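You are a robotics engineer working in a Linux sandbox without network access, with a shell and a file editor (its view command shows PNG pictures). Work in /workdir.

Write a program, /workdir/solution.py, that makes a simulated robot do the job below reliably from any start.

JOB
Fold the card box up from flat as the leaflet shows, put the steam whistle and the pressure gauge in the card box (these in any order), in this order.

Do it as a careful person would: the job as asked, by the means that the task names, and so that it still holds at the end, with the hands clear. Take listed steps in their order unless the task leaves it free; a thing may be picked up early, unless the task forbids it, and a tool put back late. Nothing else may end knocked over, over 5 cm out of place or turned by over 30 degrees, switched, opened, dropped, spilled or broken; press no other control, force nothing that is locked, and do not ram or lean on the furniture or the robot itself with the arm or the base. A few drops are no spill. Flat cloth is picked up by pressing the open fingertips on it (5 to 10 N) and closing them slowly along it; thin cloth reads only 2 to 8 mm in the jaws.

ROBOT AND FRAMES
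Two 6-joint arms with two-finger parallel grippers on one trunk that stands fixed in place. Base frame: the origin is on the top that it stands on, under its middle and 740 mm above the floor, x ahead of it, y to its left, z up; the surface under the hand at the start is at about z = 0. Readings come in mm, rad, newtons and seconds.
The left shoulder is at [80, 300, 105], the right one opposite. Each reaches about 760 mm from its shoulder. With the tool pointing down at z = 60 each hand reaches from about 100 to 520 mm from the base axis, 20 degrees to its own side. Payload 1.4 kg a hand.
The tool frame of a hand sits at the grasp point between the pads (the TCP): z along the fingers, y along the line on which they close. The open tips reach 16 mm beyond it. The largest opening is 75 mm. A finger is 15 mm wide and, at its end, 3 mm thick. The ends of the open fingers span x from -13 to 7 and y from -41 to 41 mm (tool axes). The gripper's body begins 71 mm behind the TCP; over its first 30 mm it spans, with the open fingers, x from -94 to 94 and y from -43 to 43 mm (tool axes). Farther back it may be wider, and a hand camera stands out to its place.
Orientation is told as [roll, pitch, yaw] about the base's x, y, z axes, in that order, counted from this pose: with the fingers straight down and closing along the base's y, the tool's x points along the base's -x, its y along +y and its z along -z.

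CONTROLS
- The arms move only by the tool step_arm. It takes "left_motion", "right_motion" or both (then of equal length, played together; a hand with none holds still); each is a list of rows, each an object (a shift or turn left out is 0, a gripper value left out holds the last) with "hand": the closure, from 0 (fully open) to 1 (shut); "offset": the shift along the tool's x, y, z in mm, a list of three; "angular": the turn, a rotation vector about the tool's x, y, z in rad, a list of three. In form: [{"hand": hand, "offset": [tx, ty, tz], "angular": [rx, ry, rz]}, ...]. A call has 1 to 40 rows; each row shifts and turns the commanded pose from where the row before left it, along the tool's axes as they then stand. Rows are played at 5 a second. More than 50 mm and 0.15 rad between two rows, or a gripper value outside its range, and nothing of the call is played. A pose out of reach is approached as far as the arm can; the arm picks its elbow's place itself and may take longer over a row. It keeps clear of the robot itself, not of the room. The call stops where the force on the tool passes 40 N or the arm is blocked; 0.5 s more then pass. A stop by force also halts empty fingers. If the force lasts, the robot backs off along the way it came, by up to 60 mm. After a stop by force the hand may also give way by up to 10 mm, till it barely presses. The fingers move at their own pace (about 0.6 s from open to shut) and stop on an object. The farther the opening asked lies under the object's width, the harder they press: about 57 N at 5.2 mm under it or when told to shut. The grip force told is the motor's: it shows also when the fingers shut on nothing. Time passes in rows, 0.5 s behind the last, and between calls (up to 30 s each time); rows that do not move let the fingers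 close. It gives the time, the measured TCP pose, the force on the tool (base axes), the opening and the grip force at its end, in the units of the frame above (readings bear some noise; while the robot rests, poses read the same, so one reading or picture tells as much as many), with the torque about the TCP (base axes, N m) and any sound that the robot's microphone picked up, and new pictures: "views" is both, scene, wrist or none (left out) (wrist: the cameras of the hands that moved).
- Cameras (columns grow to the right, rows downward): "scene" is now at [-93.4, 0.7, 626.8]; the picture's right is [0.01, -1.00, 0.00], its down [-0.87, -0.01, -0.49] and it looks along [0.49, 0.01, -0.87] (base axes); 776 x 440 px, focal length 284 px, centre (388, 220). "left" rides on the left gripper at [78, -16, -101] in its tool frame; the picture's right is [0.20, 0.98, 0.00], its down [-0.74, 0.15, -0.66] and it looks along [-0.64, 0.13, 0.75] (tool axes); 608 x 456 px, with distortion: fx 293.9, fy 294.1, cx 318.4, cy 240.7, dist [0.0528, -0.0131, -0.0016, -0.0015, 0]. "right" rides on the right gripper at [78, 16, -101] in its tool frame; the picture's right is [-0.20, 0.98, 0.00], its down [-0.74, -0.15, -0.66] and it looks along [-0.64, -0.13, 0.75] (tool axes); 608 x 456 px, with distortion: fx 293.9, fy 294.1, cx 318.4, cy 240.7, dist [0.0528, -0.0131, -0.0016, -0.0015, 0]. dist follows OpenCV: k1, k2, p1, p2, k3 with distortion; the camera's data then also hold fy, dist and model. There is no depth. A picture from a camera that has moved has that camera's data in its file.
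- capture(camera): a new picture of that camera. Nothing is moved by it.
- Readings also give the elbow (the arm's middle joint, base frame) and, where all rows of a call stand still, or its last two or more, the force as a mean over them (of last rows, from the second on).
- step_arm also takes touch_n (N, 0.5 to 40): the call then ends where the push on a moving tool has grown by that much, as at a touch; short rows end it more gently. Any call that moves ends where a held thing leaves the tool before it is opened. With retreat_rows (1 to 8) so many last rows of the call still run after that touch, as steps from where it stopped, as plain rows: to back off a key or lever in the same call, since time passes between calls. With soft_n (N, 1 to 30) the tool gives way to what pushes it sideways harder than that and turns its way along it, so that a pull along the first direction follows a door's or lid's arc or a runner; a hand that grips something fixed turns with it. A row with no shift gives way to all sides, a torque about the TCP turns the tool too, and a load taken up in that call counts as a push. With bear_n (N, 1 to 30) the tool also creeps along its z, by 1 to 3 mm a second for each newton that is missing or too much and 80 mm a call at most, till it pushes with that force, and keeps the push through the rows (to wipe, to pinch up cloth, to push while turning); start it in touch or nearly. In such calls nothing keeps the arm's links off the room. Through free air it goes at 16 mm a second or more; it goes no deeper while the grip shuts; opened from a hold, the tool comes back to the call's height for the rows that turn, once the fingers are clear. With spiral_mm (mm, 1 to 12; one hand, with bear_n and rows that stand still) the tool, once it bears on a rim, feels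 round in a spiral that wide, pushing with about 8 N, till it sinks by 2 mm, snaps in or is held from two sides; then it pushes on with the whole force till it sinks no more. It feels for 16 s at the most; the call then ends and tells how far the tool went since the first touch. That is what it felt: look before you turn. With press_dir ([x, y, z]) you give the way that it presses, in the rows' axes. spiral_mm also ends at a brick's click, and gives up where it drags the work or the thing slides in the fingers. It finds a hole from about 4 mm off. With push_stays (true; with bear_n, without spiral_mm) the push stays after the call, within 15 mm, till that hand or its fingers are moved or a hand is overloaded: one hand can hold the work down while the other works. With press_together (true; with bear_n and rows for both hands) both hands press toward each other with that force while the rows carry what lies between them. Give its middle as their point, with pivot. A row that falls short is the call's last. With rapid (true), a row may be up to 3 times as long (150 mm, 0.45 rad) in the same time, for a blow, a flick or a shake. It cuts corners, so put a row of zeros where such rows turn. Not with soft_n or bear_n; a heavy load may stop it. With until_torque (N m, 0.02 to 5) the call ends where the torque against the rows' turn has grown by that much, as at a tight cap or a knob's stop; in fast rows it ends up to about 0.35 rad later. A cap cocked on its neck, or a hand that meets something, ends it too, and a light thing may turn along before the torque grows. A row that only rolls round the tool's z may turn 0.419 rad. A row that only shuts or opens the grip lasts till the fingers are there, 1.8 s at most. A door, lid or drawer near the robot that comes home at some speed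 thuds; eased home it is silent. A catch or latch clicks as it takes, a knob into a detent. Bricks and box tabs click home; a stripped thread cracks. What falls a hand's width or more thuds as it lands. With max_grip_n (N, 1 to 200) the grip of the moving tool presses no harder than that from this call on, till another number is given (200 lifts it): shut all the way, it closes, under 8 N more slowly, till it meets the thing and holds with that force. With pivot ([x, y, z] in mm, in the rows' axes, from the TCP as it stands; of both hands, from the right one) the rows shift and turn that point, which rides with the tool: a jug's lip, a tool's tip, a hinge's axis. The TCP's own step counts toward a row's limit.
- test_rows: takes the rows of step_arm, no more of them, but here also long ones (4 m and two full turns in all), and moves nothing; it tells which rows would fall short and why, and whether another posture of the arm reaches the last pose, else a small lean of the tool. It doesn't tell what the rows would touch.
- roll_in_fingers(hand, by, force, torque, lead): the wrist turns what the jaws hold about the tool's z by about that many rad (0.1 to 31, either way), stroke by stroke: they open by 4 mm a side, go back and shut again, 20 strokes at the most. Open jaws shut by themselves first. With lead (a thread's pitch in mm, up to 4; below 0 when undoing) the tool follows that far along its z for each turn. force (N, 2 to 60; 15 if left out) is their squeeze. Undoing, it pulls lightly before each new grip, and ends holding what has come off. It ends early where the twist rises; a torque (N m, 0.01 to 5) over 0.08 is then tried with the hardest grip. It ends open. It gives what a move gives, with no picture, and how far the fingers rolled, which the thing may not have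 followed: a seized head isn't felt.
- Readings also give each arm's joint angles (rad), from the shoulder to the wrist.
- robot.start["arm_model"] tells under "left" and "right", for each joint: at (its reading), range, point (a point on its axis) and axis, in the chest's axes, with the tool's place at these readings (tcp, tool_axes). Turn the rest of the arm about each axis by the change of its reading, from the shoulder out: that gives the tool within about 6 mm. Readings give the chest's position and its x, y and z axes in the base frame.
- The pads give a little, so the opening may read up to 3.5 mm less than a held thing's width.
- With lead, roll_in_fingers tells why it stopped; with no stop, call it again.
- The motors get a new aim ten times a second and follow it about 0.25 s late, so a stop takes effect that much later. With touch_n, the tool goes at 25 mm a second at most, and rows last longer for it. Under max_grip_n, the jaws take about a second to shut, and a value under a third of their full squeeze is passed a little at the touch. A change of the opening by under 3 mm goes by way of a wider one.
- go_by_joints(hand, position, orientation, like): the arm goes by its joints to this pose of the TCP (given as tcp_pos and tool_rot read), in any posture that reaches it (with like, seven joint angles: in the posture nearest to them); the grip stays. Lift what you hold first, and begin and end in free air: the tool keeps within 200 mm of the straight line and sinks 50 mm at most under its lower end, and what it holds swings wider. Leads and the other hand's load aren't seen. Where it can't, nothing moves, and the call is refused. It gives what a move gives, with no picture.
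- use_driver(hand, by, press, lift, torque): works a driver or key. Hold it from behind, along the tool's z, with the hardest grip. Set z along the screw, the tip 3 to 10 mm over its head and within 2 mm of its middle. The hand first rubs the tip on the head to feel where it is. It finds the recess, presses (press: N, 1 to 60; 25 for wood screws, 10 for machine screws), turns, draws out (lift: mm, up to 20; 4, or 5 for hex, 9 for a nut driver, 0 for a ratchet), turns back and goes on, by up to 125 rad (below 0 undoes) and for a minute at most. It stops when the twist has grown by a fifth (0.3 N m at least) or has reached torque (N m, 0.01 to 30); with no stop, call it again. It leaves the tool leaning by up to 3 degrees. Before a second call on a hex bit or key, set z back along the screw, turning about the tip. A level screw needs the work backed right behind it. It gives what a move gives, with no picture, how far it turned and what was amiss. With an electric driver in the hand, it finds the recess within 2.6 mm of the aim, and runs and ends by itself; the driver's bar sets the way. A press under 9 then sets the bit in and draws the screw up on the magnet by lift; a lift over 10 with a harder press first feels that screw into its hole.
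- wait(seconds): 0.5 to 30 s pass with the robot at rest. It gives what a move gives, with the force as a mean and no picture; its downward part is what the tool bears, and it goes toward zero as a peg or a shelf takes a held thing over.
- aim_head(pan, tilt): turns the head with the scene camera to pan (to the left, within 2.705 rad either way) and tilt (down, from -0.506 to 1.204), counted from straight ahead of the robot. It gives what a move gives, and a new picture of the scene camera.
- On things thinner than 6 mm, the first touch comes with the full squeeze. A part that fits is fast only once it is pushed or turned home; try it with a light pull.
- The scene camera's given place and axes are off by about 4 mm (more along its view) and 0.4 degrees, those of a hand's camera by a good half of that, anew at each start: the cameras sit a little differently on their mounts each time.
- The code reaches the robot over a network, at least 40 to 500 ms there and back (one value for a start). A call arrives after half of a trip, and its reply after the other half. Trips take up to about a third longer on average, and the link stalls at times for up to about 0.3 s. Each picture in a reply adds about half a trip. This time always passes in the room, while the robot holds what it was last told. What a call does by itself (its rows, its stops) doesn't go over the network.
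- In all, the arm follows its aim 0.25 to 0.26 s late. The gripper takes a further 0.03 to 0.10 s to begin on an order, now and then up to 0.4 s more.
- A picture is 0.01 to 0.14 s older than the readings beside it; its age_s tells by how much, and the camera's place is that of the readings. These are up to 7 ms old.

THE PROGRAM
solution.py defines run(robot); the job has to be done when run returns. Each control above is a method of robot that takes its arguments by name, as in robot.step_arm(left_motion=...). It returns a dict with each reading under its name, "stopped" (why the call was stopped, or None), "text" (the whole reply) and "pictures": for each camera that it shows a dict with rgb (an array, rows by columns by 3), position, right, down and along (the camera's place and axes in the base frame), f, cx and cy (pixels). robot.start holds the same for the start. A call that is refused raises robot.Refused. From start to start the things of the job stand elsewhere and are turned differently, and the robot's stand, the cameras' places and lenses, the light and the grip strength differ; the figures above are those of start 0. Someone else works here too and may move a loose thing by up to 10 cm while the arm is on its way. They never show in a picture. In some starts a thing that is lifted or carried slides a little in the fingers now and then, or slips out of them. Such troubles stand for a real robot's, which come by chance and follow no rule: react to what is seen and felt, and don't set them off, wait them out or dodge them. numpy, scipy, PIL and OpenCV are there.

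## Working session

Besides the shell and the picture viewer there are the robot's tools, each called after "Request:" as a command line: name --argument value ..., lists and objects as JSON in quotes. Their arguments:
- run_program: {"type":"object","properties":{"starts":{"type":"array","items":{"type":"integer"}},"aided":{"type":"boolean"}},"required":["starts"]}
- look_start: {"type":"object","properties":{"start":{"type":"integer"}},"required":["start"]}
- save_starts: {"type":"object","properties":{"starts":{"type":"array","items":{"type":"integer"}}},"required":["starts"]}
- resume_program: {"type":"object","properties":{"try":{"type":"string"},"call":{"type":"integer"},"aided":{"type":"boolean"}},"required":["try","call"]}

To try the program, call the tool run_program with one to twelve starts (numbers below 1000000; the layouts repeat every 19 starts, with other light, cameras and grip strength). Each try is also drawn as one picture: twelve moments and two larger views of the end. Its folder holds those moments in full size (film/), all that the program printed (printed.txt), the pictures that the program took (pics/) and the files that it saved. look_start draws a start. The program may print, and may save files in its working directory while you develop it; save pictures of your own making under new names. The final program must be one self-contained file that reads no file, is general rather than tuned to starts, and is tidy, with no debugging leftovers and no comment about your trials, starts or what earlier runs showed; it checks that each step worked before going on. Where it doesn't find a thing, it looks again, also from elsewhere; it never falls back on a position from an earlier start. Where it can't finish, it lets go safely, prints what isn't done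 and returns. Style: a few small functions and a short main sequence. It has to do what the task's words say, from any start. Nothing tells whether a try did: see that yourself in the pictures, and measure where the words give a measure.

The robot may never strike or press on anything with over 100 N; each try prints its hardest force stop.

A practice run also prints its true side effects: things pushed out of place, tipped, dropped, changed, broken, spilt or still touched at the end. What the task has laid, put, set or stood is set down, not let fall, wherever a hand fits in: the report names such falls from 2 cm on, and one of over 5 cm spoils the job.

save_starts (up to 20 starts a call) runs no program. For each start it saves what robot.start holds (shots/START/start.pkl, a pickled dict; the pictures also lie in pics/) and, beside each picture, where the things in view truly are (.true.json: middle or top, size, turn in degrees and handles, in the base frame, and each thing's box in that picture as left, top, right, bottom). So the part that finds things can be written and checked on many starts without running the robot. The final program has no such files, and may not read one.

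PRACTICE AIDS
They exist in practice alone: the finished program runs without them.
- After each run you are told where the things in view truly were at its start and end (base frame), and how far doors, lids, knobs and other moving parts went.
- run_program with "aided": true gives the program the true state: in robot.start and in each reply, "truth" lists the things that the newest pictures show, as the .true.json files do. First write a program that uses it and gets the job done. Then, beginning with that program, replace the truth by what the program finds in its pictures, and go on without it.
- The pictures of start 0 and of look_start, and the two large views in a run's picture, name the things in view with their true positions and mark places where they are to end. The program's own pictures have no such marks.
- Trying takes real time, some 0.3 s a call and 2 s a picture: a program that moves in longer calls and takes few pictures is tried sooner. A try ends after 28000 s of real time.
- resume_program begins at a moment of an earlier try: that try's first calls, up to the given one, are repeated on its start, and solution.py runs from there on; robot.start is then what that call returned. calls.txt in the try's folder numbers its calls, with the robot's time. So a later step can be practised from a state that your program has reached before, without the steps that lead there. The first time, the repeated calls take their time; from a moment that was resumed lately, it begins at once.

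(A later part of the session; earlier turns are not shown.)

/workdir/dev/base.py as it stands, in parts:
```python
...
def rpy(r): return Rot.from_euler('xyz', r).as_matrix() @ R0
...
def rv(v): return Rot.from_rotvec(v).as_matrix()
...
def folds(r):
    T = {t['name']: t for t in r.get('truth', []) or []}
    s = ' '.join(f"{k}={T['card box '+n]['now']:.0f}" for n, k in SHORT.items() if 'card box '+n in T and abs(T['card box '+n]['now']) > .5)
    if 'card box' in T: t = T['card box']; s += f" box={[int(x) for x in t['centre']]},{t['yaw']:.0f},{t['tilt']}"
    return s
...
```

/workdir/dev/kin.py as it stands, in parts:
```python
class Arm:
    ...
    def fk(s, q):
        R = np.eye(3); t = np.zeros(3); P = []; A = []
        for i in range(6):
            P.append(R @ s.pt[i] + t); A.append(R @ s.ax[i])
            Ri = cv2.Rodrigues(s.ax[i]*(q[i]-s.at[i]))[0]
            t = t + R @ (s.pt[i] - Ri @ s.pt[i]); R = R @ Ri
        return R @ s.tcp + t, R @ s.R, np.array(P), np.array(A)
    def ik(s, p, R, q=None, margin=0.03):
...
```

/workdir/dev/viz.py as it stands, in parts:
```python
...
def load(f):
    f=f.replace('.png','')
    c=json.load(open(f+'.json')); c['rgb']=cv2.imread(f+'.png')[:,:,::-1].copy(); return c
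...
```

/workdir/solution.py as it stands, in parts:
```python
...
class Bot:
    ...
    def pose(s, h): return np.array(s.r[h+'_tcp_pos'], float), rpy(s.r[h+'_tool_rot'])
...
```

View /tmp/a.png

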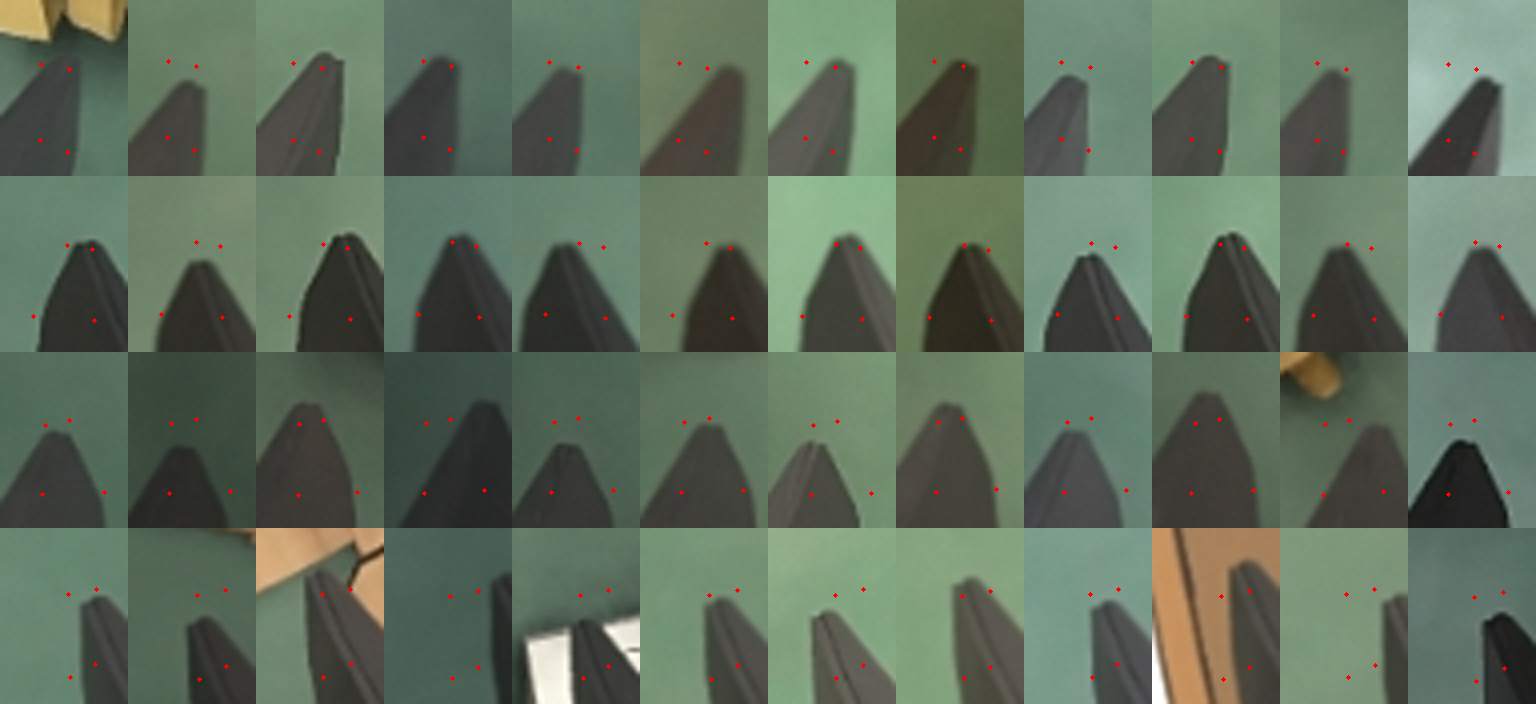

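```bash
cd /workdir && cat > /tmp/t8.py <<'EOF'
exec(open('/workdir/dev/fit0.py').read())
np.set_printoptions(precision=2,suppress=True,linewidth=200)
for run in ('007_start0','007_start10'):
  L=pickle.load(open(f'/workdir/runs/{run}/log.pkl','rb')); st=L['start']
  for h in ('right','left'):
    A=Arm(st,h); prev=(np.array(st[h+'_tcp_pos']),rpy(st[h+'_tool_rot'])); lag=[];dirs=[];fk=[]
    for e in L['log']:
        if e['h']!=h: continue
        r=e['r']; q=np.array(r[h+'_joint angles'])[[0,1,3,4,5,6]]
        qc,_=A.ik(*e['cmd'],q,0); p,R=e['cmd']; w=Rot.from_matrix(R.T@prev[1]).as_rotvec()
        qb,_=A.ik(p+(prev[0]-p)*.15,R@rv(w*.15),qc,0); prev=e['cmd']
        lag.append(np.degrees(qc-q)); dirs.append(np.degrees(qc-qb)); fk.append(A.fk(q)[0]-r[h+'_tcp_pos'])
    lag=np.array(lag);dirs=np.array(dirs); s=np.tanh(dirs/.5)
    k=(lag*s).sum(0)/(s*s).sum(0)
    print(run,h,'lag',k,'res mean',(lag-k*s).mean(0),'sd',(lag-k*s).std(0),'fk',np.mean(fk,0),np.std(fk,0))
EOF
python3 /tmp/t8.py
```

```text
007_start0 right lag [0.2  0.48 0.5  0.24 0.53 0.39] res mean [-0.1  -0.15  0.22 -0.21 -0.05  0.  ] sd [0.13 0.21 0.24 0.24 0.18 0.15] fk [ 0.02  0.03 -0.01] [0.25 0.23 0.21]
007_start0 left lag [0.22 0.63 0.5  0.41 0.52 0.47] res mean [ 0.12 -0.04 -0.11  0.17  0.05 -0.1 ] sd [0.1  0.19 0.29 0.27 0.19 0.14] fk [ 0.01  0.03 -0.13] [0.3  0.2  0.25]
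007_start10 right lag [0.3  0.58 0.6  0.32 0.46 0.46] res mean [-0.08  0.09 -0.03 -0.11  0.06  0.15] sd [0.18 0.24 0.28 0.25 0.14 0.28] fk [-0.09 -0.17 -0.29] [0.25 0.2  0.25]
007_start10 left lag [0.33 0.66 0.55 0.34 0.39 0.39] res mean [ 0.02 -0.03 -0.21  0.08 -0.09 -0.01] sd [0.11 0.3  0.3  0.25 0.21 0.13] fk [ 0.   -0.15 -0.19] [0.26 0.2  0.28]
```

```bash
cd /workdir && mkdir -p src && cat > src/a_geom.py <<'EOF'
import cv2
import numpy as np
from scipy.spatial.transform import Rotation

# Lengths are in mm and forces in N. Angles are in rad, except fold angles and
# hand attitudes, which are in degrees.
LEFT, RIGHT = 1, -1
NAME = {LEFT: "left", RIGHT: "right"}
UP = np.array([0.0, 0.0, 1.0])
TOOL_DOWN = np.diag([-1.0, 1.0, -1.0])


class Trouble(Exception):
    """A step that could not be brought to its end."""


def vec(*values):
    return np.array(values, float)


def turn(vector):
    return cv2.Rodrigues(np.asarray(vector, float))[0]


def turn_vector(matrix):
    return Rotation.from_matrix(matrix).as_rotvec()


def attitude(yaw, pitch=0.0, roll=0.0):
    """Tool axes: yaw is where the fingers' sloping side points, pitch leans the tips that way."""
    return Rotation.from_euler("xyz", [roll, -pitch, yaw], degrees=True).as_matrix() @ TOOL_DOWN


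def wrap(angle, period=2 * np.pi):
    return (angle + period / 2) % period - period / 2


class Camera:
    """A picture and the place that it was taken from."""

    def __init__(self, picture, position=None, axes=None):
        self.picture = picture
        self.rgb = picture["rgb"]
        self.position = np.array(picture["position"], float) if position is None else position
        self.axes = np.array([picture[k] for k in ("right", "down", "along")], float) if axes is None else axes
        self.focal = vec(picture["f"], picture.get("fy", picture["f"]))
        self.centre = vec(picture["cx"], picture["cy"])
        self.dist = np.array(picture.get("dist", [0] * 5), float)

    def project(self, points):
        local = (np.asarray(points, float) - self.position) @ self.axes.T
        depth = np.maximum(local[..., 2], 1.0)
        x, y = local[..., 0] / depth, local[..., 1] / depth
        k1, k2, p1, p2 = self.dist[:4]
        r2 = np.minimum(x * x + y * y, 2.5)
        gain = 1 + k1 * r2 + k2 * r2 * r2
        bent = np.stack([x * gain + 2 * p1 * x * y + p2 * (r2 + 2 * x * x),
                         y * gain + 2 * p2 * x * y + p1 * (r2 + 2 * y * y)], -1)
        return np.where(local[..., 2:] > 5, np.clip(bent, -9, 9) * self.focal + self.centre, -1e4)

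    def rays(self, pixels):
        ideal = (np.asarray(pixels, float).reshape(-1, 1, 2) - self.centre) / self.focal
        ideal = cv2.undistortPoints(ideal, np.eye(3), self.dist).reshape(-1, 2)
        return np.c_[ideal, np.ones(len(ideal))] @ self.axes

    def on_plane(self, pixels, height):
        rays = self.rays(pixels)
        return self.position + rays * ((height - self.position[2]) / np.minimum(rays[:, 2:], -1e-3))

    def inside(self, pixels, margin=4):
        size = np.array(self.rgb.shape[1::-1])
        return ((pixels > margin) & (pixels < size - 1 - margin)).all(-1)


EOF
cat > src/b_arm.py <<'EOF'
# ---------------------------------------------------------------- arms

JOINTS = [0, 1, 3, 4, 5, 6]
STIFFNESS = vec(80, 80, 80, 10, 10, 10) * 1000      # N mm per rad
FRICTION_LAG = np.radians([0.25, 0.58, 0.54, 0.33, 0.48, 0.43])
OPENING = 75.0
TIP = vec(1.5, 0, 14)                               # middle of the fingertips' end, tool axes


class Arm:
    """Kinematics of one arm, with what it reads and what it was last told."""

    def __init__(self, start, side):
        self.side, self.name = side, NAME[side]
        model = start["arm_model"][self.name]
        chest, origin = np.array(start["chest axes"]).T, np.array(start["chest position"])
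        self.home = np.array(model["at"])[JOINTS]
        self.range = np.array(model["range"])[JOINTS]
        self.points = np.array(model["point"])[JOINTS] @ chest.T + origin
        axes = np.array(model["axis"])[JOINTS] @ chest.T
        self.axes = axes / np.linalg.norm(axes, axis=1, keepdims=True)
        self.tcp = chest @ model["tcp"] + origin
        self.tool = Rotation.from_matrix(chest @ np.array(model["tool_axes"]).T).as_matrix()
        self.joints, self.aim, self.meant = self.home.copy(), self.home.copy(), self.home.copy()
        self.lag, self.trim = np.zeros(6), np.zeros(6)
        self.width, self.gap, self.force = OPENING, OPENING, np.zeros(3)
        self.load = np.zeros(3)
        self.mount = None

    def chain(self, joints):
        """TCP, tool axes, and a point and the axis of every joint."""
        rotation, shift, points, axes = np.eye(3), np.zeros(3), [], []
        for point, axis, angle in zip(self.points, self.axes, joints - self.home):
            points.append(rotation @ point + shift)
            axes.append(rotation @ axis)
            step = turn(axis * angle)
            shift = shift + rotation @ (point - step @ point)
            rotation = rotation @ step
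        return rotation @ self.tcp + shift, rotation @ self.tool, np.array(points), np.array(axes)

    def tip(self, joints):
        tcp, tool = self.chain(joints)[:2]
        return tcp + tool @ TIP, tool

    def solve(self, tip, tool, joints, limits=None):
        """Joint angles that bring the fingertips nearest to a pose, and by how much they miss it."""
        limits = self.range if limits is None else limits
        for _ in range(40):
            tcp, now, points, axes = self.chain(joints)
            here = tcp + now @ TIP
            error = np.r_[tip - here, 100 * turn_vector(tool @ now.T)]
            if np.linalg.norm(error) < 0.05:
                break
            jacobian = np.r_[np.cross(axes, here - points).T, 100 * axes.T]
            step = np.linalg.solve(jacobian.T @ jacobian + 16 * np.eye(6), jacobian.T @ error)
            joints = np.clip(joints + step * min(1, 0.4 / np.abs(step).max()), *limits.T)
        return joints, np.linalg.norm(error)

    def give(self, joints, force, torque=(0, 0, 0)):
        """How far the soft joints must be led for the fingertips to push with a force."""
        tcp, tool, points, axes = self.chain(joints)
        return (np.cross(axes, tcp + tool @ TIP - points) @ force + axes @ torque) / STIFFNESS

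    def read(self, reply):
        self.joints = np.array(reply[self.name + "_joint angles"])[JOINTS]
        self.width = reply[self.name + "_width"]
        self.force = np.array(reply[self.name + "_force"])

    def row_to(self, aim, gap):
        (p0, r0), (p1, r1) = self.chain(self.aim)[:2], self.chain(aim)[:2]
        self.aim, self.gap = aim, gap
        return {"offset": (r0.T @ (p1 - p0)).tolist(), "angular": turn_vector(r0.T @ r1).tolist(),
                "hand": float(np.clip(1 - gap / OPENING, 0, 1))}


def hand_hulls(width):
    """Convex pieces of a hand in tool axes, the two fingers' first."""
    hulls = []
    for sections in ([(14, -4, 3), (-20, -32, 8)], [(-20, -32, 8), (-42, -52, 17), (-72, -94, 27)]):
        for side in (1, -1):
            hulls.append([(x, side * (width / 2 + y), z) for z, back, thick in sections
                          for x in (7, back) for y in (0, thick)])
    hulls.append([(x, y, z) for x in (8, -96) for y in (-50, 50) for z in (-70, -106)])
    hulls.append([(x, y, z) for x in (-12, -78) for y in (-32, 32) for z in (-106, -225)])
    hulls.append([(x, y, z) for x in (0, 108) for y in (-30, 30) for z in (-96, -132)])
    return [np.array(hull, float) for hull in hulls]


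EOF
cat > src/c_card.py <<'EOF'
# ---------------------------------------------------------------- the blank
# The box's own frame: origin under the floor's middle, x across, y along, z up.

THICK = 3.0
HALF_WIDTH, HALF_LENGTH = 61.5, 93.2
WALL_EDGE, EAR_CREASE, TOP_CREASE, INNER_CREASE, INNER_EDGE = 109.5, 90.0, 141.3, 148.0, 194.3
NEAR, FAR = -1, 1
WALLS = [("wall", s) for s in (NEAR, FAR)]
EARS = [("ear", s, t) for t in (LEFT, RIGHT) for s in (NEAR, FAR)]
ENDS = [(part, t) for t in (LEFT, RIGHT) for part in ("outer", "top", "inner")]
HINGES = WALLS + EARS + ENDS
PANELS = ["floor"] + HINGES


def describe(panel):
    """A panel's parent, a point and the axis of its crease, its outline and its cut edges, all laid flat."""
    if panel == "floor":
        outline = [(s * HALF_WIDTH, t * HALF_LENGTH) for s, t in ((1, 1), (-1, 1), (-1, -1), (1, -1))]
        slot = [(19.5, 84.5), (19.5, 89.1), (45.2, 89.1), (45.2, 84.5), (19.5, 84.5)]
        cuts = [(vec(*slot[::s * t][i]) * (s, t), vec(*slot[::s * t][i + 1]) * (s, t))
                for s in (1, -1) for t in (1, -1) for i in range(4)]
        return None, None, None, np.array(outline), cuts
    kind, s, t = panel[0], panel[1], panel[-1]
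    if kind == "wall":
        parent, mirror, cut = "floor", (s, 1), [1]
        outline = [(HALF_WIDTH, -EAR_CREASE), (WALL_EDGE, -EAR_CREASE), (WALL_EDGE, EAR_CREASE), (HALF_WIDTH, EAR_CREASE)]
    elif kind == "ear":
        parent, mirror, cut = ("wall", s), (s, t), [1, 2, 3, 5]
        outline = [(64.9, EAR_CREASE), (107.5, EAR_CREASE), (105.4, 122.4), (91.6, 147.5), (68, 147.5), (64.9, 143.5)]
    else:
        parent, mirror, cut, y0, y1, x0, x1 = {
            "outer": ("floor", (1, t), [1, 3], HALF_LENGTH, TOP_CREASE, 63, 63),
            "top": (("outer", t), (1, t), [], TOP_CREASE, INNER_CREASE, 59.1, 58.7),
            "inner": (("top", t), (1, t), [1, 2, 3], INNER_CREASE, INNER_EDGE, 58.7, 55.9)}[kind]
        outline = [(-x0, y0), (x0, y0), (x1, y1), (-x1, y1)]
    cuts = [(outline[i], outline[(i + 1) % len(outline)]) for i in cut]
    if kind == "inner":
        tab = INNER_EDGE + 3.1
        cuts[1:2] = [((a, y), (b, y)) for a, b, y in ((55.9, 46, INNER_EDGE), (41, 24, tab), (18, -18, INNER_EDGE),
                                                     (-24, -41, tab), (-46, -55.9, INNER_EDGE))]
    cuts = [(vec(*a) * mirror, vec(*b) * mirror)[::mirror[0] * mirror[1]] for a, b in cuts]
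    outline = (np.array(outline, float) * mirror)[::mirror[0] * mirror[1]]
    if kind == "wall":
        return parent, vec(s * HALF_WIDTH, 0, THICK / 2), vec(0, -s, 0), outline, cuts
    return parent, vec(0, np.abs(outline[:, 1]).min() * t, THICK / 2), vec(t, 0, 0), outline, cuts


SHAPE = {panel: describe(panel) for panel in PANELS}


def edge_samples(spacing=4.0):
    """Points along all cut edges: their panel's number, place, and the edge's direction."""
    samples = []
    for number, panel in enumerate(PANELS):
        for a, b in SHAPE[panel][4]:
            length = np.linalg.norm(b - a)
            count = max(1, int(length / spacing))
            samples += [(number, *(a + (b - a) * (i + 0.5) / count), *((b - a) / length)) for i in range(count)]
    samples = np.array(samples)
    return samples[:, 0].astype(int), samples[:, 1:3], samples[:, 3:5]


EDGE_PANEL, EDGE_POINT, EDGE_ALONG = edge_samples()


def carried_by(panel):
    return [] if panel == "floor" else [panel] + carried_by(SHAPE[panel][0])


CARRIES = np.array([[hinge in carried_by(panel) for hinge in HINGES] for panel in PANELS])


def panel_frames(folds, rotation=np.eye(3), origin=np.zeros(3)):
    """For every panel the turn and shift that take it from the flat blank to its place."""
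    frames = {"floor": (rotation, origin)}
    for panel in HINGES:
        parent, point, axis = SHAPE[panel][:3]
        bend, (rotation, origin) = turn(axis * np.radians(folds.get(panel, 0))), frames[parent]
        frames[panel] = rotation @ bend, origin + rotation @ (point - bend @ point)
    return frames


def within(outline, points, margin=0.0):
    along = np.roll(outline, -1, 0) - outline
    along /= np.linalg.norm(along, axis=1, keepdims=True)
    offset = points[..., None, :2] - outline
    return (along[:, 0] * offset[..., 1] - along[:, 1] * offset[..., 0] > -margin).all(-1)


def hidden(frames, eye, points, owners):
    """Which points lie behind another panel, seen from the eye."""
    covered = np.zeros(len(points), bool)
    for number, panel in enumerate(PANELS):
        rotation, origin = frames[panel]
        start = (eye - origin) @ rotation - UP * THICK / 2
        end = (points - origin) @ rotation - UP * THICK / 2
        crosses = (end[:, 2] * np.sign(start[2]) < -1) & (owners != number)
        share = start[2] / np.where(crosses, start[2] - end[:, 2], 1)
        covered |= crosses & within(SHAPE[panel][3], start + (end - start) * share[:, None], 2)
    return covered


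EOF
cat > src/d_world.py <<'EOF'
# ---------------------------------------------------------------- seeing the box

BOX, FOLDS, HEAD = slice(0, 3), slice(3, 15), slice(27, 33)
SLACK = {LEFT: slice(15, 21), RIGHT: slice(21, 27)}


def card_coloured(rgb):
    red, green, blue = np.moveaxis(np.asarray(rgb, np.float32), -1, 0)
    return (red - green > 0.06 * red) & (green > blue) & (red > 45)


def find_edges(image, pixels, normals, reach):
    """For every pixel, how far along its normal the card's face ends, and whether it does."""
    steps = np.arange(-reach.max() - 3, reach.max() + 3.01, 0.5)
    line = pixels[:, None] + steps[:, None] * normals[:, None]
    side = normals[:, None, ::-1] * (1, -1)
    colours = sum(cv2.remap(image, (line + k * side).astype(np.float32), None, cv2.INTER_LINEAR,
                            borderMode=cv2.BORDER_REPLICATE) for k in (-1, 0, 1)) / 3
    red, steps = colours[..., 0], steps[6:-6]
    drop = (red[:, 4:-8] - red[:, 8:-4]) / (red[:, 4:-8] + 20) * card_coloured(colours[:, :-12])
    score = (np.minimum(drop, 0.5) * np.exp(-0.5 * (steps / reach[:, None]) ** 2) + 0.2 * drop)
    best, rows = np.argmax(score * (np.abs(steps) <= reach[:, None]), 1), np.arange(len(pixels))
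    slope = np.pad(red[:, 5:-7] - red[:, 7:-5], ((0, 0), (1, 1)), constant_values=-1e3)
    for _ in range(3):
        best = best + np.argmax([slope[rows, best + k] for k in range(3)], 0) - 1
    before, peak, after = (slope[rows, best + k] for k in range(3))
    shift = np.clip(0.25 * (before - after) / np.minimum(before - 2 * peak + after, -1e-6), -0.25, 0.25)
    return steps[best] + shift, drop[rows, best] > 0.13


class World:
    """A Kalman estimate of the box's place, its folds, and what the arms and the head misread."""

    def __init__(self, arms):
        self.arms = arms
        self.state = np.zeros(33)
        self.cover = np.diag(np.r_[30, 30, 0.2, [0.01] * 12, [np.radians(3)] * 12, [3] * 3, [0.006] * 3] ** 2)

    def doubt(self, part, spread):
        index = np.arange(len(self.state))[part]
        self.cover[index, index] += np.square(spread)

    def fold(self, hinge):
        return self.state[FOLDS][HINGES.index(hinge)]

    def expect(self, hinge, angle, spread):
        index = FOLDS.start + HINGES.index(hinge)
        self.state[index] = angle
        self.cover[index, :] = self.cover[:, index] = 0
        self.cover[index, index] = spread ** 2

    def frame(self, state=None):
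        x, y, yaw = (self.state if state is None else state)[BOX]
        return turn(UP * yaw), vec(x, y, 0)

    def panels(self, state=None):
        state = self.state if state is None else state
        return panel_frames(dict(zip(HINGES, state[FOLDS])), *self.frame(state))

    def true_joints(self, arm, state=None):
        return arm.joints + (self.state if state is None else state)[SLACK[arm.side]]

    def camera(self, picture, arm, state=None):
        state = self.state if state is None else state
        if arm is None:
            given, error = Camera(picture), state[HEAD]
            return Camera(picture, given.position + error[:3] @ given.axes, given.axes @ turn(error[3:] @ given.axes).T)
        tcp, tool = arm.chain(self.true_joints(arm, state))[:2]
        return Camera(picture, tcp + tool @ arm.mount[0], arm.mount[1] @ tool.T)

    def robot_mask(self, camera, viewer):
        mask = np.zeros(camera.rgb.shape[:2], np.uint8)
        for arm in self.arms.values():
            tcp, tool, points, _ = arm.chain(self.true_joints(arm))
            hulls = [hull @ tool.T + tcp for hull in hand_hulls(arm.width)]
            if arm is viewer:
                hulls = hulls[:4]
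            else:
                cube = 30 * np.r_[np.eye(3), -np.eye(3)] * 1.4
                hulls += [np.r_[a + cube, b + cube] for a, b in zip(points[:4], points[1:5])]
            layer = np.zeros_like(mask)
            for hull in hulls:
                pixels = camera.project(hull)
                if (pixels > -9999).all():
                    cv2.fillConvexPoly(layer, cv2.convexHull(pixels.astype(np.int32)), 1)
            mask |= cv2.dilate(layer, np.ones((9, 9), np.uint8))
        return mask

    def edges_in_view(self, camera, arm, state):
        """The cut edges that a camera should see: pixels, normals, and how they shift with the state."""
        frames = self.panels(state)
        rotation = np.array([frames[p][0] for p in PANELS])[EDGE_PANEL]
        origin = np.array([frames[p][1] for p in PANELS])[EDGE_PANEL]
        place = np.einsum("nij,nj->ni", rotation[..., :2], EDGE_POINT) + origin
        sight = camera.position - place
        facing = (sight * rotation[..., 2]).sum(1) / np.linalg.norm(sight, axis=1)
        place += rotation[..., 2] * THICK * (facing > 0)[:, None]
        pixels = camera.project(place)
        keep = np.flatnonzero(camera.inside(pixels) & (np.abs(facing) > 0.1))
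        keep = keep[~hidden(frames, camera.position, place[keep], EDGE_PANEL[keep])]
        place, pixels, rotation = place[keep], pixels[keep], rotation[keep]
        shift = np.stack([camera.project(place + 0.1 * axis) - pixels for axis in np.eye(3)], -1) / 0.1
        along = np.einsum("nai,nij,nj->na", shift, rotation[..., :2], EDGE_ALONG[keep])
        out = np.einsum("nai,nij,nj->na", shift, rotation[..., :2], EDGE_ALONG[keep, ::-1] * (1, -1))
        normals = along[:, ::-1] * (1, -1) / np.maximum(np.linalg.norm(along, axis=1, keepdims=True), 1e-9)
        normals *= np.sign((normals * out).sum(1))[:, None]
        gain = np.einsum("na,nai->ni", normals, shift)

        def about(points, axes):
            return np.einsum("ni,nki->nk", gain, np.cross(axes, place[:, None] - points))

        jacobian = np.zeros((len(keep), len(state)))
        jacobian[:, BOX] = np.c_[gain[:, :2], about(frames["floor"][1][None], UP[None])]
        creases = np.array([(frames[h][0] @ SHAPE[h][1] + frames[h][1], frames[h][0] @ SHAPE[h][2]) for h in HINGES])
        jacobian[:, FOLDS] = np.radians(about(creases[:, 0], creases[:, 1])) * CARRIES[EDGE_PANEL[keep]]
        if arm is None:
            jacobian[:, HEAD] = -np.c_[gain @ camera.axes.T, about(camera.position[None], camera.axes)]
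        else:
            jacobian[:, SLACK[arm.side]] = -about(*arm.chain(self.true_joints(arm, state))[2:])
        return pixels, normals, jacobian, EDGE_PANEL[keep]

    def fit(self, views, state=None):
        """Fit the state to the card's edges in (picture, arm) views; give it, its covariance and the matches."""
        images = [cv2.GaussianBlur(picture["rgb"].astype(np.float32), (0, 0), 0.7) for picture, _ in views]
        masks = [self.robot_mask(self.camera(picture, arm), arm) for picture, arm in views]
        state = (self.state if state is None else state).copy()
        prior = np.linalg.inv(self.cover)
        for limit in (40, 28, 18, 12, 8, 5, 3, 2.5, 2.5):
            found = []
            for (picture, arm), image, mask in zip(views, images, masks):
                camera = self.camera(picture, arm, state)
                pixels, normals, jacobian, owners = self.edges_in_view(camera, arm, state)
                if not len(pixels):
                    continue
                reach = np.clip(2.5 * np.sqrt(((jacobian @ self.cover) * jacobian).sum(1)), 2.5, limit)
                offset, good = find_edges(image, pixels, normals, reach)
                at = np.clip(pixels + normals * offset[:, None], 0, np.array(mask.shape[::-1]) - 1)
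                good &= camera.inside(at) & (mask[at[:, 1].astype(int), at[:, 0].astype(int)] == 0)
                free = mask[pixels[:, 1].astype(int), pixels[:, 0].astype(int)] == 0
                found.append((offset, jacobian, good, reach / 4, owners, free))
            if not found:
                return self.state, self.cover, np.zeros(len(PANELS)), np.zeros(len(PANELS))
            offset, jacobian, good, scale, owners, free = (np.concatenate(part) for part in zip(*found))
            step = np.zeros(len(state))
            for _ in range(6):
                weight = good / (scale ** 2 + (offset - jacobian @ step) ** 2) / 3
                information = prior + (jacobian.T * weight) @ jacobian
                step = np.linalg.solve(information, jacobian.T @ (weight * offset) + prior @ (self.state - state))
            state += step
        matched = good & (np.abs(offset - jacobian @ step) < 1.3)
        return (state, np.linalg.inv(information), np.bincount(owners[matched & free], minlength=len(PANELS)),
                np.bincount(owners[free], minlength=len(PANELS)))


def finger_apex(camera, guess):
    """The pixel of a fingertip's end near a guess, or None."""
    x, y = np.round(guess).astype(int)
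    patch = cv2.resize(camera.rgb[y - 20:y + 30, x - 22:x + 23].astype(np.float32), None, fx=4, fy=4,
                       interpolation=cv2.INTER_CUBIC).max(-1)
    patch = cv2.GaussianBlur(patch, (0, 0), 2)
    finger, ground = np.percentile(patch[-60:], 25), np.percentile(patch[:40], 30)
    if ground - finger < 12:
        return None
    _, labels = cv2.connectedComponents((patch < finger + 0.5 * (ground - finger)).astype(np.uint8))
    rows, columns = np.nonzero(labels == np.bincount(labels[-1], minlength=2)[1:].argmax() + 1)
    if not len(rows) or rows.min() < 8:
        return None
    end = rows < rows.min() + 8
    return vec(x - 22, y - 20) + (vec(columns[end].mean(), rows.min()) + 0.5) / 4 - 0.5


def measure_mount(arm, picture):
    """Where the hand's camera sits on the tool, put right by the open fingertips that it sees."""
    tcp, tool = arm.chain(arm.joints)[:2]
    given = Camera(picture)
    camera = Camera(picture, (given.position - tcp) @ tool, given.axes @ tool)
    arm.mount = camera.position, camera.axes
    ends = np.array([(7, side * (arm.width / 2 + 1.3), TIP[2]) for side in (-1, 1)])
    seen = [finger_apex(camera, pixel) for pixel in camera.project(ends)]
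    if any(pixel is None for pixel in seen):
        return False
    jacobian = np.stack([(camera.project(ends - axis) - camera.project(ends)).ravel() for axis in np.eye(3)], 1)
    error = (np.array(seen) - camera.project(ends)).ravel()
    shift = np.linalg.solve(jacobian.T @ jacobian + 0.1 * np.eye(3), jacobian.T @ error)
    if np.abs(error - jacobian @ shift).max() > 2 or np.linalg.norm(shift) > 9:
        return False
    arm.mount = camera.position + shift, camera.axes
    return True


EOF
cat > dev/lib.py <<'EOF'
import glob, pickle, json, time, os
for _f in sorted(glob.glob('/workdir/src/*.py')): exec(compile(open(_f).read(), _f, 'exec'))
np.set_printoptions(precision=2, suppress=True, linewidth=220)
def start(s): return pickle.load(open(f'/workdir/shots/{s}/start.pkl', 'rb'))
def save(f, im): cv2.imwrite(f, im[:, :, ::-1])
def grid(ims, n, sc=1):
    ims = [cv2.resize(i, None, fx=sc, fy=sc, interpolation=cv2.INTER_AREA) for i in ims]
    h = max(i.shape[0] for i in ims); w = max(i.shape[1] for i in ims)
    M = np.zeros((h*((len(ims)+n-1)//n), w*n, 3), np.uint8)
    for k, i in enumerate(ims): M[k//n*h:k//n*h+i.shape[0], k%n*w:k%n*w+i.shape[1]] = i
    return M
EOF
cat > /tmp/t9.py <<'EOF'
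exec(open('/workdir/dev/lib.py').read())
for side in (1,-1):
    S=[]
    for s in range(19):
        st=start(s); a=Arm(st,side); ok=measure_mount(a,st['pictures'][a.name])
        if ok: S.append(a.mount[0])
        else: print('fail',side,s)
    print(np.mean(S,0),np.std(S,0))
for run in ('007_start0','007_start10'):
    L=pickle.load(open(f'/workdir/runs/{run}/log.pkl','rb')); st=L['start']
    arms={s:Arm(st,s) for s in (1,-1)}; W=World(arms)
    for a in arms.values():
        S=[]
        for e in L['log']:
            if e['h']==a.name and e['r'][a.name+'_width']>70:
                a.read(e['r'])
                if measure_mount(a,e['r']['pictures'][a.name]): S.append(a.mount[0])
        print(len(S),np.mean(S,0),np.std(S,0)); a.read(st); measure_mount(a,st['pictures'][a.name]); print(a.mount[0])
    t=[t for t in st['truth'] if t['name']=='card box'][0]
    W.state[BOX]=t['centre'][0]+5,t['centre'][1]-5,wrap(np.radians(t['yaw']+90),np.pi)
    W.state,W.cover,m,n=W.fit([(st['pictures']['scene'],None)]); print(W.state[BOX],t['centre'],m.sum(),n.sum())
    t0=time.time();o=[]
    for e in L['log']:
        for a in arms.values():
            q=a.joints; a.read(e['r']); W.doubt(SLACK[a.side],np.radians(.2)+.025*np.abs(a.joints-q))
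        a=arms[1 if e['h']=='left' else -1]; p0=a.tip(W.true_joints(a))[0]
        W.state,W.cover,m,n=W.fit([(e['r']['pictures'][a.name],a)])
        o.append(f'{m.sum()/n.sum():.2f}/{np.linalg.norm(a.tip(W.true_joints(a))[0]-p0):.1f}')
    print(' '.join(o),W.state[BOX],(time.time()-t0)/44)
EOF
python3 /tmp/t9.py
```

```text
fail 1 0
[  78.3   -16.23 -100.83] [2.19 1.18 1.76]
fail -1 2
fail -1 12
fail -1 17
fail -1 18
[  78.17   16.06 -100.07] [1.89 2.22 2.1 ]
10 [ 76.84 -16.28 -99.15] [1.21 0.81 1.93]
[ 78.22 -15.76 -99.6 ]
10 [ 75.94  15.73 -97.  ] [0.21 0.18 0.14]
[ 76.02  15.63 -97.08]
[291.8  -51.34   0.29] [286.0, -50.0, 2.0] 323 412
0.96/15.9 0.99/6.7 0.95/2.9 0.98/5.1 0.99/1.2 0.99/1.9 0.97/1.4 0.99/1.8 0.97/1.3 0.99/3.2 0.95/1.9 0.99/0.5 1.00/1.7 1.00/0.3 0.99/1.2 0.97/3.0 0.98/1.9 0.98/2.0 0.99/0.9 0.99/0.7 0.97/1.5 0.97/1.6 0.97/15.5 0.98/4.1 0.99/5.4 0.99/2.4 1.00/2.2 0.99/3.2 1.00/4.8 0.98/3.1 0.99/1.7 0.98/3.8 0.98/3.6 1.00/0.7 0.96/1.1 0.99/0.8 0.99/4.6 0.95/4.7 0.98/4.0 0.93/2.7 0.97/2.6 0.97/2.0 0.97/1.3 0.96/2.4 [295.76 -43.11   0.31] 0.1533017321066423
10 [  79.93  -16.13 -101.27] [1.17 0.39 1.45]
[  80.07  -15.92 -101.78]
10 [  79.53   11.38 -100.  ] [0.25 0.14 0.25]
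[ 79.7   11.46 -99.62]
[265.32 -44.41  -0.23] [266.0, -48.0, 2.0] 409 412
0.98/8.0 0.98/5.0 0.99/7.4 1.00/3.4 0.96/3.4 0.95/3.6 0.98/2.9 0.98/2.2 0.97/4.0 0.98/1.8 0.99/0.8 1.00/3.2 0.99/1.0 0.99/3.9 0.95/4.9 0.99/3.4 0.99/1.0 1.00/1.5 0.94/1.9 0.99/4.5 0.98/4.0 0.99/3.1 0.99/10.7 0.94/3.2 0.97/0.8 0.99/1.5 0.93/1.2 1.00/1.8 0.95/3.4 0.96/4.1 0.97/2.9 1.00/3.2 0.95/1.4 0.98/2.6 0.98/3.3 0.96/2.0 0.95/0.8 0.99/1.0 0.94/4.0 0.99/8.7 0.83/2.3 0.87/2.9 0.92/3.0 0.95/1.6 [251.68 -53.05  -0.24] 0.1461044983430342
```

```bash
cd /workdir && cat > src/e_move.py <<'EOF'
# ---------------------------------------------------------------- moving

class Pose:
    """Where the fingertips go, how the hand is turned, its opening, and the force that it applies."""

    def __init__(self, tip, tool, gap=0.0, force=(0, 0, 0)):
        self.tip, self.tool, self.gap, self.force = vec(*tip), tool, gap, vec(*force)

    def moved(self, shift=(0, 0, 0), force=None, gap=None):
        return Pose(self.tip + shift, self.tool, self.gap if gap is None else gap,
                    self.force if force is None else force)

    def within(self, rotation, origin):
        return Pose(origin + rotation @ self.tip, rotation @ self.tool, self.gap, rotation @ self.force)

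    def toward(self, other, share):
        return Pose(self.tip + share * (other.tip - self.tip),
                    self.tool @ turn(share * turn_vector(self.tool.T @ other.tool)),
                    other.gap, self.force + share * (other.force - self.force))


class Cell:
    """The robot, moved in true poses: what the arms misread, their friction and their softness are allowed for."""

    def __init__(self, robot):
        self.robot = robot
        self.arms = {side: Arm(robot.start, side) for side in NAME}
        self.world = World(self.arms)
        self.reply = robot.start
        for arm in self.arms.values():
            arm.read(robot.start)
            measure_mount(arm, robot.start["pictures"][arm.name])

    def take(self, reply):
        self.reply = reply
        for arm in self.arms.values():
            before = arm.joints
            arm.read(reply)
            moved = np.abs(arm.joints - before)
            self.world.doubt(SLACK[arm.side], np.minimum(moved, np.radians(0.2)) + 0.025 * moved)

    def slack(self, side):
        return self.world.state[SLACK[side]]

    def meant(self, side):
        arm = self.arms[side]
        return Pose(*arm.tip(arm.meant + self.slack(side)), arm.gap, arm.load)

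    def actual(self, side):
        arm = self.arms[side]
        return Pose(*arm.tip(arm.joints + self.slack(side)), arm.width, arm.load)

    def at_box(self, pose):
        return pose.within(*self.world.frame())

    def to_box(self, pose):
        rotation, origin = self.world.frame()
        return pose.within(rotation.T, -rotation.T @ origin)

    def row(self, side, pose):
        arm, slack = self.arms[side], self.slack(side)
        limits = arm.range + slack[:, None] + (0.04, -0.04)
        joints = arm.solve(pose.tip, pose.tool, arm.meant + slack, limits)[0] - slack
        step = joints - arm.meant
        arm.lag = np.clip(arm.lag + 3 * step, -FRICTION_LAG, FRICTION_LAG)
        arm.trim = arm.trim * np.exp(-np.abs(step).max() / 0.3)
        arm.meant, arm.load = joints, pose.force
        aim = joints + arm.lag + arm.trim + arm.give(joints, pose.force)
        return arm.row_to(np.clip(aim, *(arm.range + (0.02, -0.02)).T), pose.gap)

    def move(self, paths, step=25.0, rest=1, **options):
        """Lead one or both hands through their poses (base frame), by about step mm a row."""
        paths = {side: [self.meant(side)] + (path if isinstance(path, list) else [path]) for side, path in paths.items()}
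        rows = {side: [] for side in paths}
        for leg in range(1, max(len(path) for path in paths.values()) + rest):
            legs = {side: (path[min(leg - 1, len(path) - 1)], path[min(leg, len(path) - 1)]) for side, path in paths.items()}
            count = max(max(np.linalg.norm(b.tip - a.tip) / step, np.linalg.norm(b.force - a.force) / 3,
                            np.linalg.norm(turn_vector(a.tool.T @ b.tool)) / min(0.1, step / 150), 1)
                        for a, b in legs.values())
            count = int(np.ceil(count - 1e-6))
            for side, (a, b) in legs.items():
                rows[side] += [self.row(side, a.toward(b, (i + 1) / count)) for i in range(count)]
        return self.play(rows, **options)

    def play(self, rows, **options):
        for first in range(0, len(next(iter(rows.values()))), 40):
            motions = {NAME[side] + "_motion": some[first:first + 40] for side, some in rows.items()}
            self.take(self.robot.step_arm(**motions, views="none", **options))
            if self.reply["stopped"] or "out of reach" in self.reply["text"]:
                for side in rows:
                    self.resume(side)
                return False
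        return True

    def resume(self, side):
        """After a call that was cut short, take the arm's aim from its readings."""
        arm = self.arms[side]
        torque = 1000 * np.array(self.reply[arm.name + "_ft_torque"])
        arm.meant, arm.load = arm.joints.copy(), np.zeros(3)
        arm.aim = arm.joints.copy()
        arm.lag, arm.trim = np.zeros(6), np.zeros(6)

    def settle(self, side, tolerance=0.8, tries=3):
        """Work off what friction has left of a move through free air."""
        arm = self.arms[side]
        for _ in range(tries):
            if np.linalg.norm(arm.tip(arm.meant)[0] - arm.tip(arm.joints)[0]) < tolerance:
                break
            error = (arm.meant - arm.joints) * (np.abs(arm.meant - arm.joints) > 0.0012)
            onward = error * arm.lag > 0
            lag = np.where(error == 0, arm.lag, np.sign(error) * FRICTION_LAG)
            arm.trim = arm.trim + error * np.where(onward & (lag == arm.lag), 1, 0.5)
            arm.lag = lag
            self.move({side: self.meant(side)}, rest=1)

    def picture(self, side=None):
        name = NAME.get(side, "scene")
        return self.robot.capture(camera=name)["pictures"][name], self.arms.get(side)

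    def look(self, *sides):
        """Bring the estimate up to date from the named hands' cameras (None: the head's)."""
        views = [self.picture(side) for side in sides]
        state, cover, matched, expected = self.world.fit(views)
        if matched.sum() >= 25 and matched.sum() > 0.5 * expected.sum():
            self.world.state, self.world.cover = state, cover
            return True
        return False


EOF
cat > dev/dbg.py <<'EOF'
import pickle, copy
LOG = open('log.txt', 'w'); REC = []
def log(*a): print(*a, file=LOG, flush=True)
def fmt(a, n=1): return '(' + ','.join(f'{x:.{n}f}' for x in a) + ')'
def true_state(c):
    T = {t['name']: t for t in c.reply.get('truth', []) or []}; out = {}
    if not hasattr(c, 'flip') and 'card box' in T: c.flip = 1 if np.cos(np.radians(T['card box']['yaw'] + 90) - c.world.state[2]) > 0 else -1
    f = getattr(c, 'flip', 1); S = {-f: 'front', f: 'back'}; E = {f: 'left', -f: 'right'}
    for h in HINGES:
        n = {'wall': lambda: f'{S[h[1]]} wall', 'ear': lambda: f'{E[h[2]]} {S[h[1]]} ear', 'outer': lambda: f'{E[h[1]]} outer wall', 'top': lambda: f'{E[h[1]]} wall top', 'inner': lambda: f'{E[h[1]]} inner wall'}[h[0]]()
        if 'card box ' + n in T: out[h] = T['card box ' + n]['now']
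    return out, T.get('card box')
def short(h): return {'wall': lambda: 'NF'[h[1] > 0], 'ear': lambda: 'e' + 'nf'[h[1] > 0] + 'rl'[h[2] > 0]}.get(h[0], lambda: h[0][0] + 'rl'[h[1] > 0])()
def show(c, tag, *sides):
    r = c.reply; t = f"[{tag}] {r['clock']:.0f}s #{getattr(c, 'calls', 0)}" + (f" STOP={r['stopped']}" if r['stopped'] else ''); R = c.world.frame()[0]
    for s in sides:
        a, m = c.to_box(c.actual(s)), c.to_box(c.meant(s))
        t += f" | {NAME[s][0]} {fmt(a.tip)} e={fmt(a.tip - m.tip)} F={fmt(R.T @ c.arms[s].force, 0)} w={a.gap:.0f}"
    f, b = true_state(c)
    t += ' | ' + ' '.join(f'{short(h)}={v:.0f}' for h, v in f.items() if abs(v) > .5)
    if b: t += f" box={int(b['centre'][0])},{int(b['centre'][1])},{int(b['centre'][2])},{b['yaw']:.0f},{b['tilt']}"
    log(t)
    for k, v in r.items():
        if isinstance(v, str) and k not in ('text', 'stopped'): log('     !!', k[:22], v)
class Spy:
    def __init__(s, robot): s.robot = robot; s.start = robot.start; s.cell = None
    def __getattr__(s, name):
        def call(**kw):
            r = getattr(s.robot, name)(**kw); c = s.cell
            if c is not None:
                c.calls = getattr(c, 'calls', 0) + 1
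                if 'truth' in r and name == 'capture': c.reply = dict(c.reply, truth=r['truth'])
                REC.append(dict(name=name, n=c.calls, r=r, arms=copy.deepcopy(c.arms), state=c.world.state.copy(), cover=c.world.cover.copy(), true=true_state(c)))
            return r
        return call
def begin(robot, cheat=True):
    spy = Spy(robot); c = Cell(spy); spy.cell = c
    if cheat:
        t = next(t for t in robot.start['truth'] if t['name'] == 'card box')
        c.world.state[BOX] = t['centre'][0], t['centre'][1], wrap(np.radians(t['yaw'] + 90), np.pi)
        c.world.cover[:3, :3] = np.diag([1, 1, .01]) ** 2
    return c
def sync(c, spread=2):
    for h, v in true_state(c)[0].items(): c.world.expect(h, v, spread if abs(v) > 1 else .3)
def run(robot):
    try: main(robot)
    finally: pickle.dump(REC, open('rec.pkl', 'wb'))
EOF
cat > dev/e6.py <<'EOF'
def main(robot):
    c = begin(robot); B = c.at_box
    hold = Pose((0, 65, 3), attitude(-85, 30)); work = Pose((-113, -60, 0), attitude(90, 15, 10))
    c.move({LEFT: B(hold.moved((0, 0, 50))), RIGHT: B(work.moved((0, 0, 50)))}); log(c.look(LEFT, RIGHT))
    c.move({LEFT: B(hold.moved((0, 0, 12))), RIGHT: B(work.moved((0, 0, 12)))}); log(c.look(LEFT, RIGHT)); show(c, 'hover', LEFT, RIGHT)
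    c.move({LEFT: B(hold.moved((0, 0, 5))), RIGHT: B(work.moved((0, 0, 5)))}); show(c, 'hover', LEFT, RIGHT)
    c.settle(LEFT); c.settle(RIGHT); show(c, 'settled', LEFT, RIGHT)
    c.move({LEFT: [B(hold), B(hold.moved(force=(0, 0, -18)))]}, step=3); show(c, 'hold', LEFT)
    c.move({RIGHT: [B(work), B(work.moved(force=(0, 0, -1.5)))]}, step=2); show(c, 'down', RIGHT)
    log(c.look(LEFT, RIGHT)); show(c, 'looked', LEFT, RIGHT)
    edge = work.moved((1, 0, 0))
    c.move({RIGHT: [B(edge.moved(force=(3, 0, -1))), B(edge.moved(force=(7, 0, -1)))]}, step=2); show(c, 'push', RIGHT)
    c.picture(RIGHT)
    for a in (3, 6, 10, 15, 20, 30, 45, 60, 75, 90, 105, 120):
        r = 50 - min(a, 40) / 5; al = np.radians(a); radial = vec(-np.cos(al), 0, np.sin(al)); tang = vec(np.sin(al), 0, np.cos(al))
        p = Pose(vec(-61.5, -60, 0) + r * radial, work.tool, 0, -radial * max(0, 7 - a / 6) + tang * 1.5)
        c.move({RIGHT: B(p)}, step=3); show(c, f'arc {a}', RIGHT)
        if a in (10, 45, 90): c.picture(RIGHT)
    c.move({RIGHT: B(Pose((-115, -60, 35), work.tool))}, step=10); show(c, 'off', RIGHT)
    c.picture(RIGHT); c.picture(LEFT); c.picture()
    c.take(robot.wait(seconds=5)); show(c, 'wait')
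EOF
cat > dev/mk.sh <<'EOF'
cd /workdir; cat src/[a-y]_*.py dev/dbg.py dev/$1.py > solution.py; python3 -m py_compile solution.py
EOF
cat > dev/last.sh <<'EOF'
cd /workdir; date; N=$(ls runs | sort -V | tail -1 | cut -d_ -f1); for R in runs/${N}_*; do echo $R; cut -c1-${1:-260} $R/log.txt; tail -5 $R/printed.txt; done
EOF
sh dev/mk.sh e6
```

```text
(no output)
```

Request:
run_program --starts '[0]' --aided true

```text
start 0: the program crashed; ended at 45 s after 38 calls; force stops 0; side effects: kit box is still touched; picture: runs/008_start0/film.png
truly, at the start (base frame, mm): card box middle [286.0, -50.0, 2.0], turned -73.0 degrees; steam whistle middle [429.0, 269.0, 14.0], turned 179.0 degrees; card box inside top [290.0, -49.0, 3.0], turned -73.0 degrees; pressure gauge middle [302.0, -314.0, 12.0], turned -52.0 degrees; card box right inner wall middle [335.0, -214.0, 2.0], turned to 0.0 degrees (shut 90.0, open 0.0); card box right wall top middle [327.0, -189.0, 2.0], turned to 0.0 degrees (shut 90.0, open 0.0); card box right outer wall middle [319.0, -162.0, 2.0], turned to 0.0 degrees (shut 90.0, open 0.0); card box right back ear middle [400.0, -138.0, 2.0], turned to 0.0 degrees (shut 90.0, open 0.0); card box right front ear middle [238.0, -186.0, 2.0], turned to 0.0 degrees (shut 90.0, open 0.0); card box left back ear middle [333.0, 86.0, 2.0], turned to 0.0 degrees (shut 90.0, open 0.0); card box left inner wall middle [237.0, 115.0, 2.0], turned to 0.0 degrees (shut 90.0, open 0.0); card box left wall top middle [244.0, 89.0, 2.0], turned to 0.0 degrees (shut 90.0, open 0.0); card box back wall middle [368.0, -25.0, 2.0], turned to 0.0 degrees (shut 90.0, open 0.0); card box left outer wall middle [252.0, 63.0, 2.0], turned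 to 0.0 degrees (shut 90.0, open 0.0); card box front wall middle [204.0, -74.0, 2.0], turned to 0.0 degrees (shut 90.0, open 0.0); box leaflet middle [605.0, 37.0, 133.0], turned -88.0 degrees
truly, at the end (base frame, mm): card box middle [291.0, -50.0, 2.0], turned -71.0 degrees; steam whistle middle [429.0, 269.0, 14.0], turned 179.0 degrees; card box inside top [294.0, -48.0, 3.0], turned -71.0 degrees; pressure gauge middle [302.0, -314.0, 12.0], turned -52.0 degrees; card box left outer wall middle [253.0, 62.0, 2.0], turned to 0.0 degrees (shut 90.0, open 0.0); card box left wall top middle [244.0, 87.0, 2.0], turned to -0.0 degrees (shut 90.0, open 0.0); card box front wall middle [209.0, -77.0, 2.0], turned to 0.8 degrees (shut 90.0, open 0.0); card box right front ear middle [249.0, -187.0, 2.0], turned to 0.0 degrees (shut 90.0, open 0.0); card box left back ear middle [333.0, 88.0, 2.0], turned to 0.0 degrees (shut 90.0, open 0.0); card box left front ear middle [173.0, 34.0, 2.0], turned to 0.0 degrees (shut 90.0, open 0.0); card box left inner wall middle [235.0, 113.0, 2.0], turned to -0.0 degrees (shut 90.0, open 0.0); card box back wall middle [372.0, -22.0, 2.0], turned to 0.0 degrees (shut 90.0, open 0.0); card box right outer wall middle [328.0, -161.0, 2.0], turned to 0.0 degrees (shut 90.0, open 0.0); card box right wall top middle [337.0, -187.0, 2.0], turned to 0.0 degrees (shut 90.0, open 0.0); card box right inner wall middle [346.0, -212.0, 2.0], turned to -0.0 degrees (shut 90.0, open 0.0); card box right back ear middle [408.0, -133.0, 2.0], turned to -0.0 degrees (shut 90.0, open 0.0)
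truly, parts that move: card box right inner wall turns from 90 (shut) to 0 (open) degrees: 0 at the start, 0 to 0 on the way, -0 at the end; card box right wall top turns from 90 (shut) to 0 (open) degrees: 0 at the start, 0 to 0 on the way, 0 at the end; card box right outer wall turns from 90 (shut) to 0 (open) degrees: 0 at the start, 0 to 0 on the way, 0 at the end; card box right back ear turns from 90 (shut) to 0 (open) degrees: 0 at the start, 0 to 0 on the way, -0 at the end; card box right front ear turns from 90 (shut) to 0 (open) degrees: 0 at the start, 0 to 0 on the way, 0 at the end; card box left back ear turns from 90 (shut) to 0 (open) degrees: 0 at the start, 0 to 0 on the way, 0 at the end; card box left inner wall turns from 90 (shut) to 0 (open) degrees: 0 at the start, 0 to 0 on the way, -0 at the end; card box left wall top turns from 90 (shut) to 0 (open) degrees: 0 at the start, 0 to 0 on the way, -0 at the end
Traceback (most recent call last):
  File "solution.py", line 630, in run
    finally: pickle.dump(REC, open('rec.pkl', 'wb'))
             ~~~~~~~~~~~^^^^^^^^^^^^^^^^^^^^^^^^^^^^
_pickle.PicklingError: Can't pickle <class '<run_path>.Arm'>: import of module '<run_path>' failed
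```

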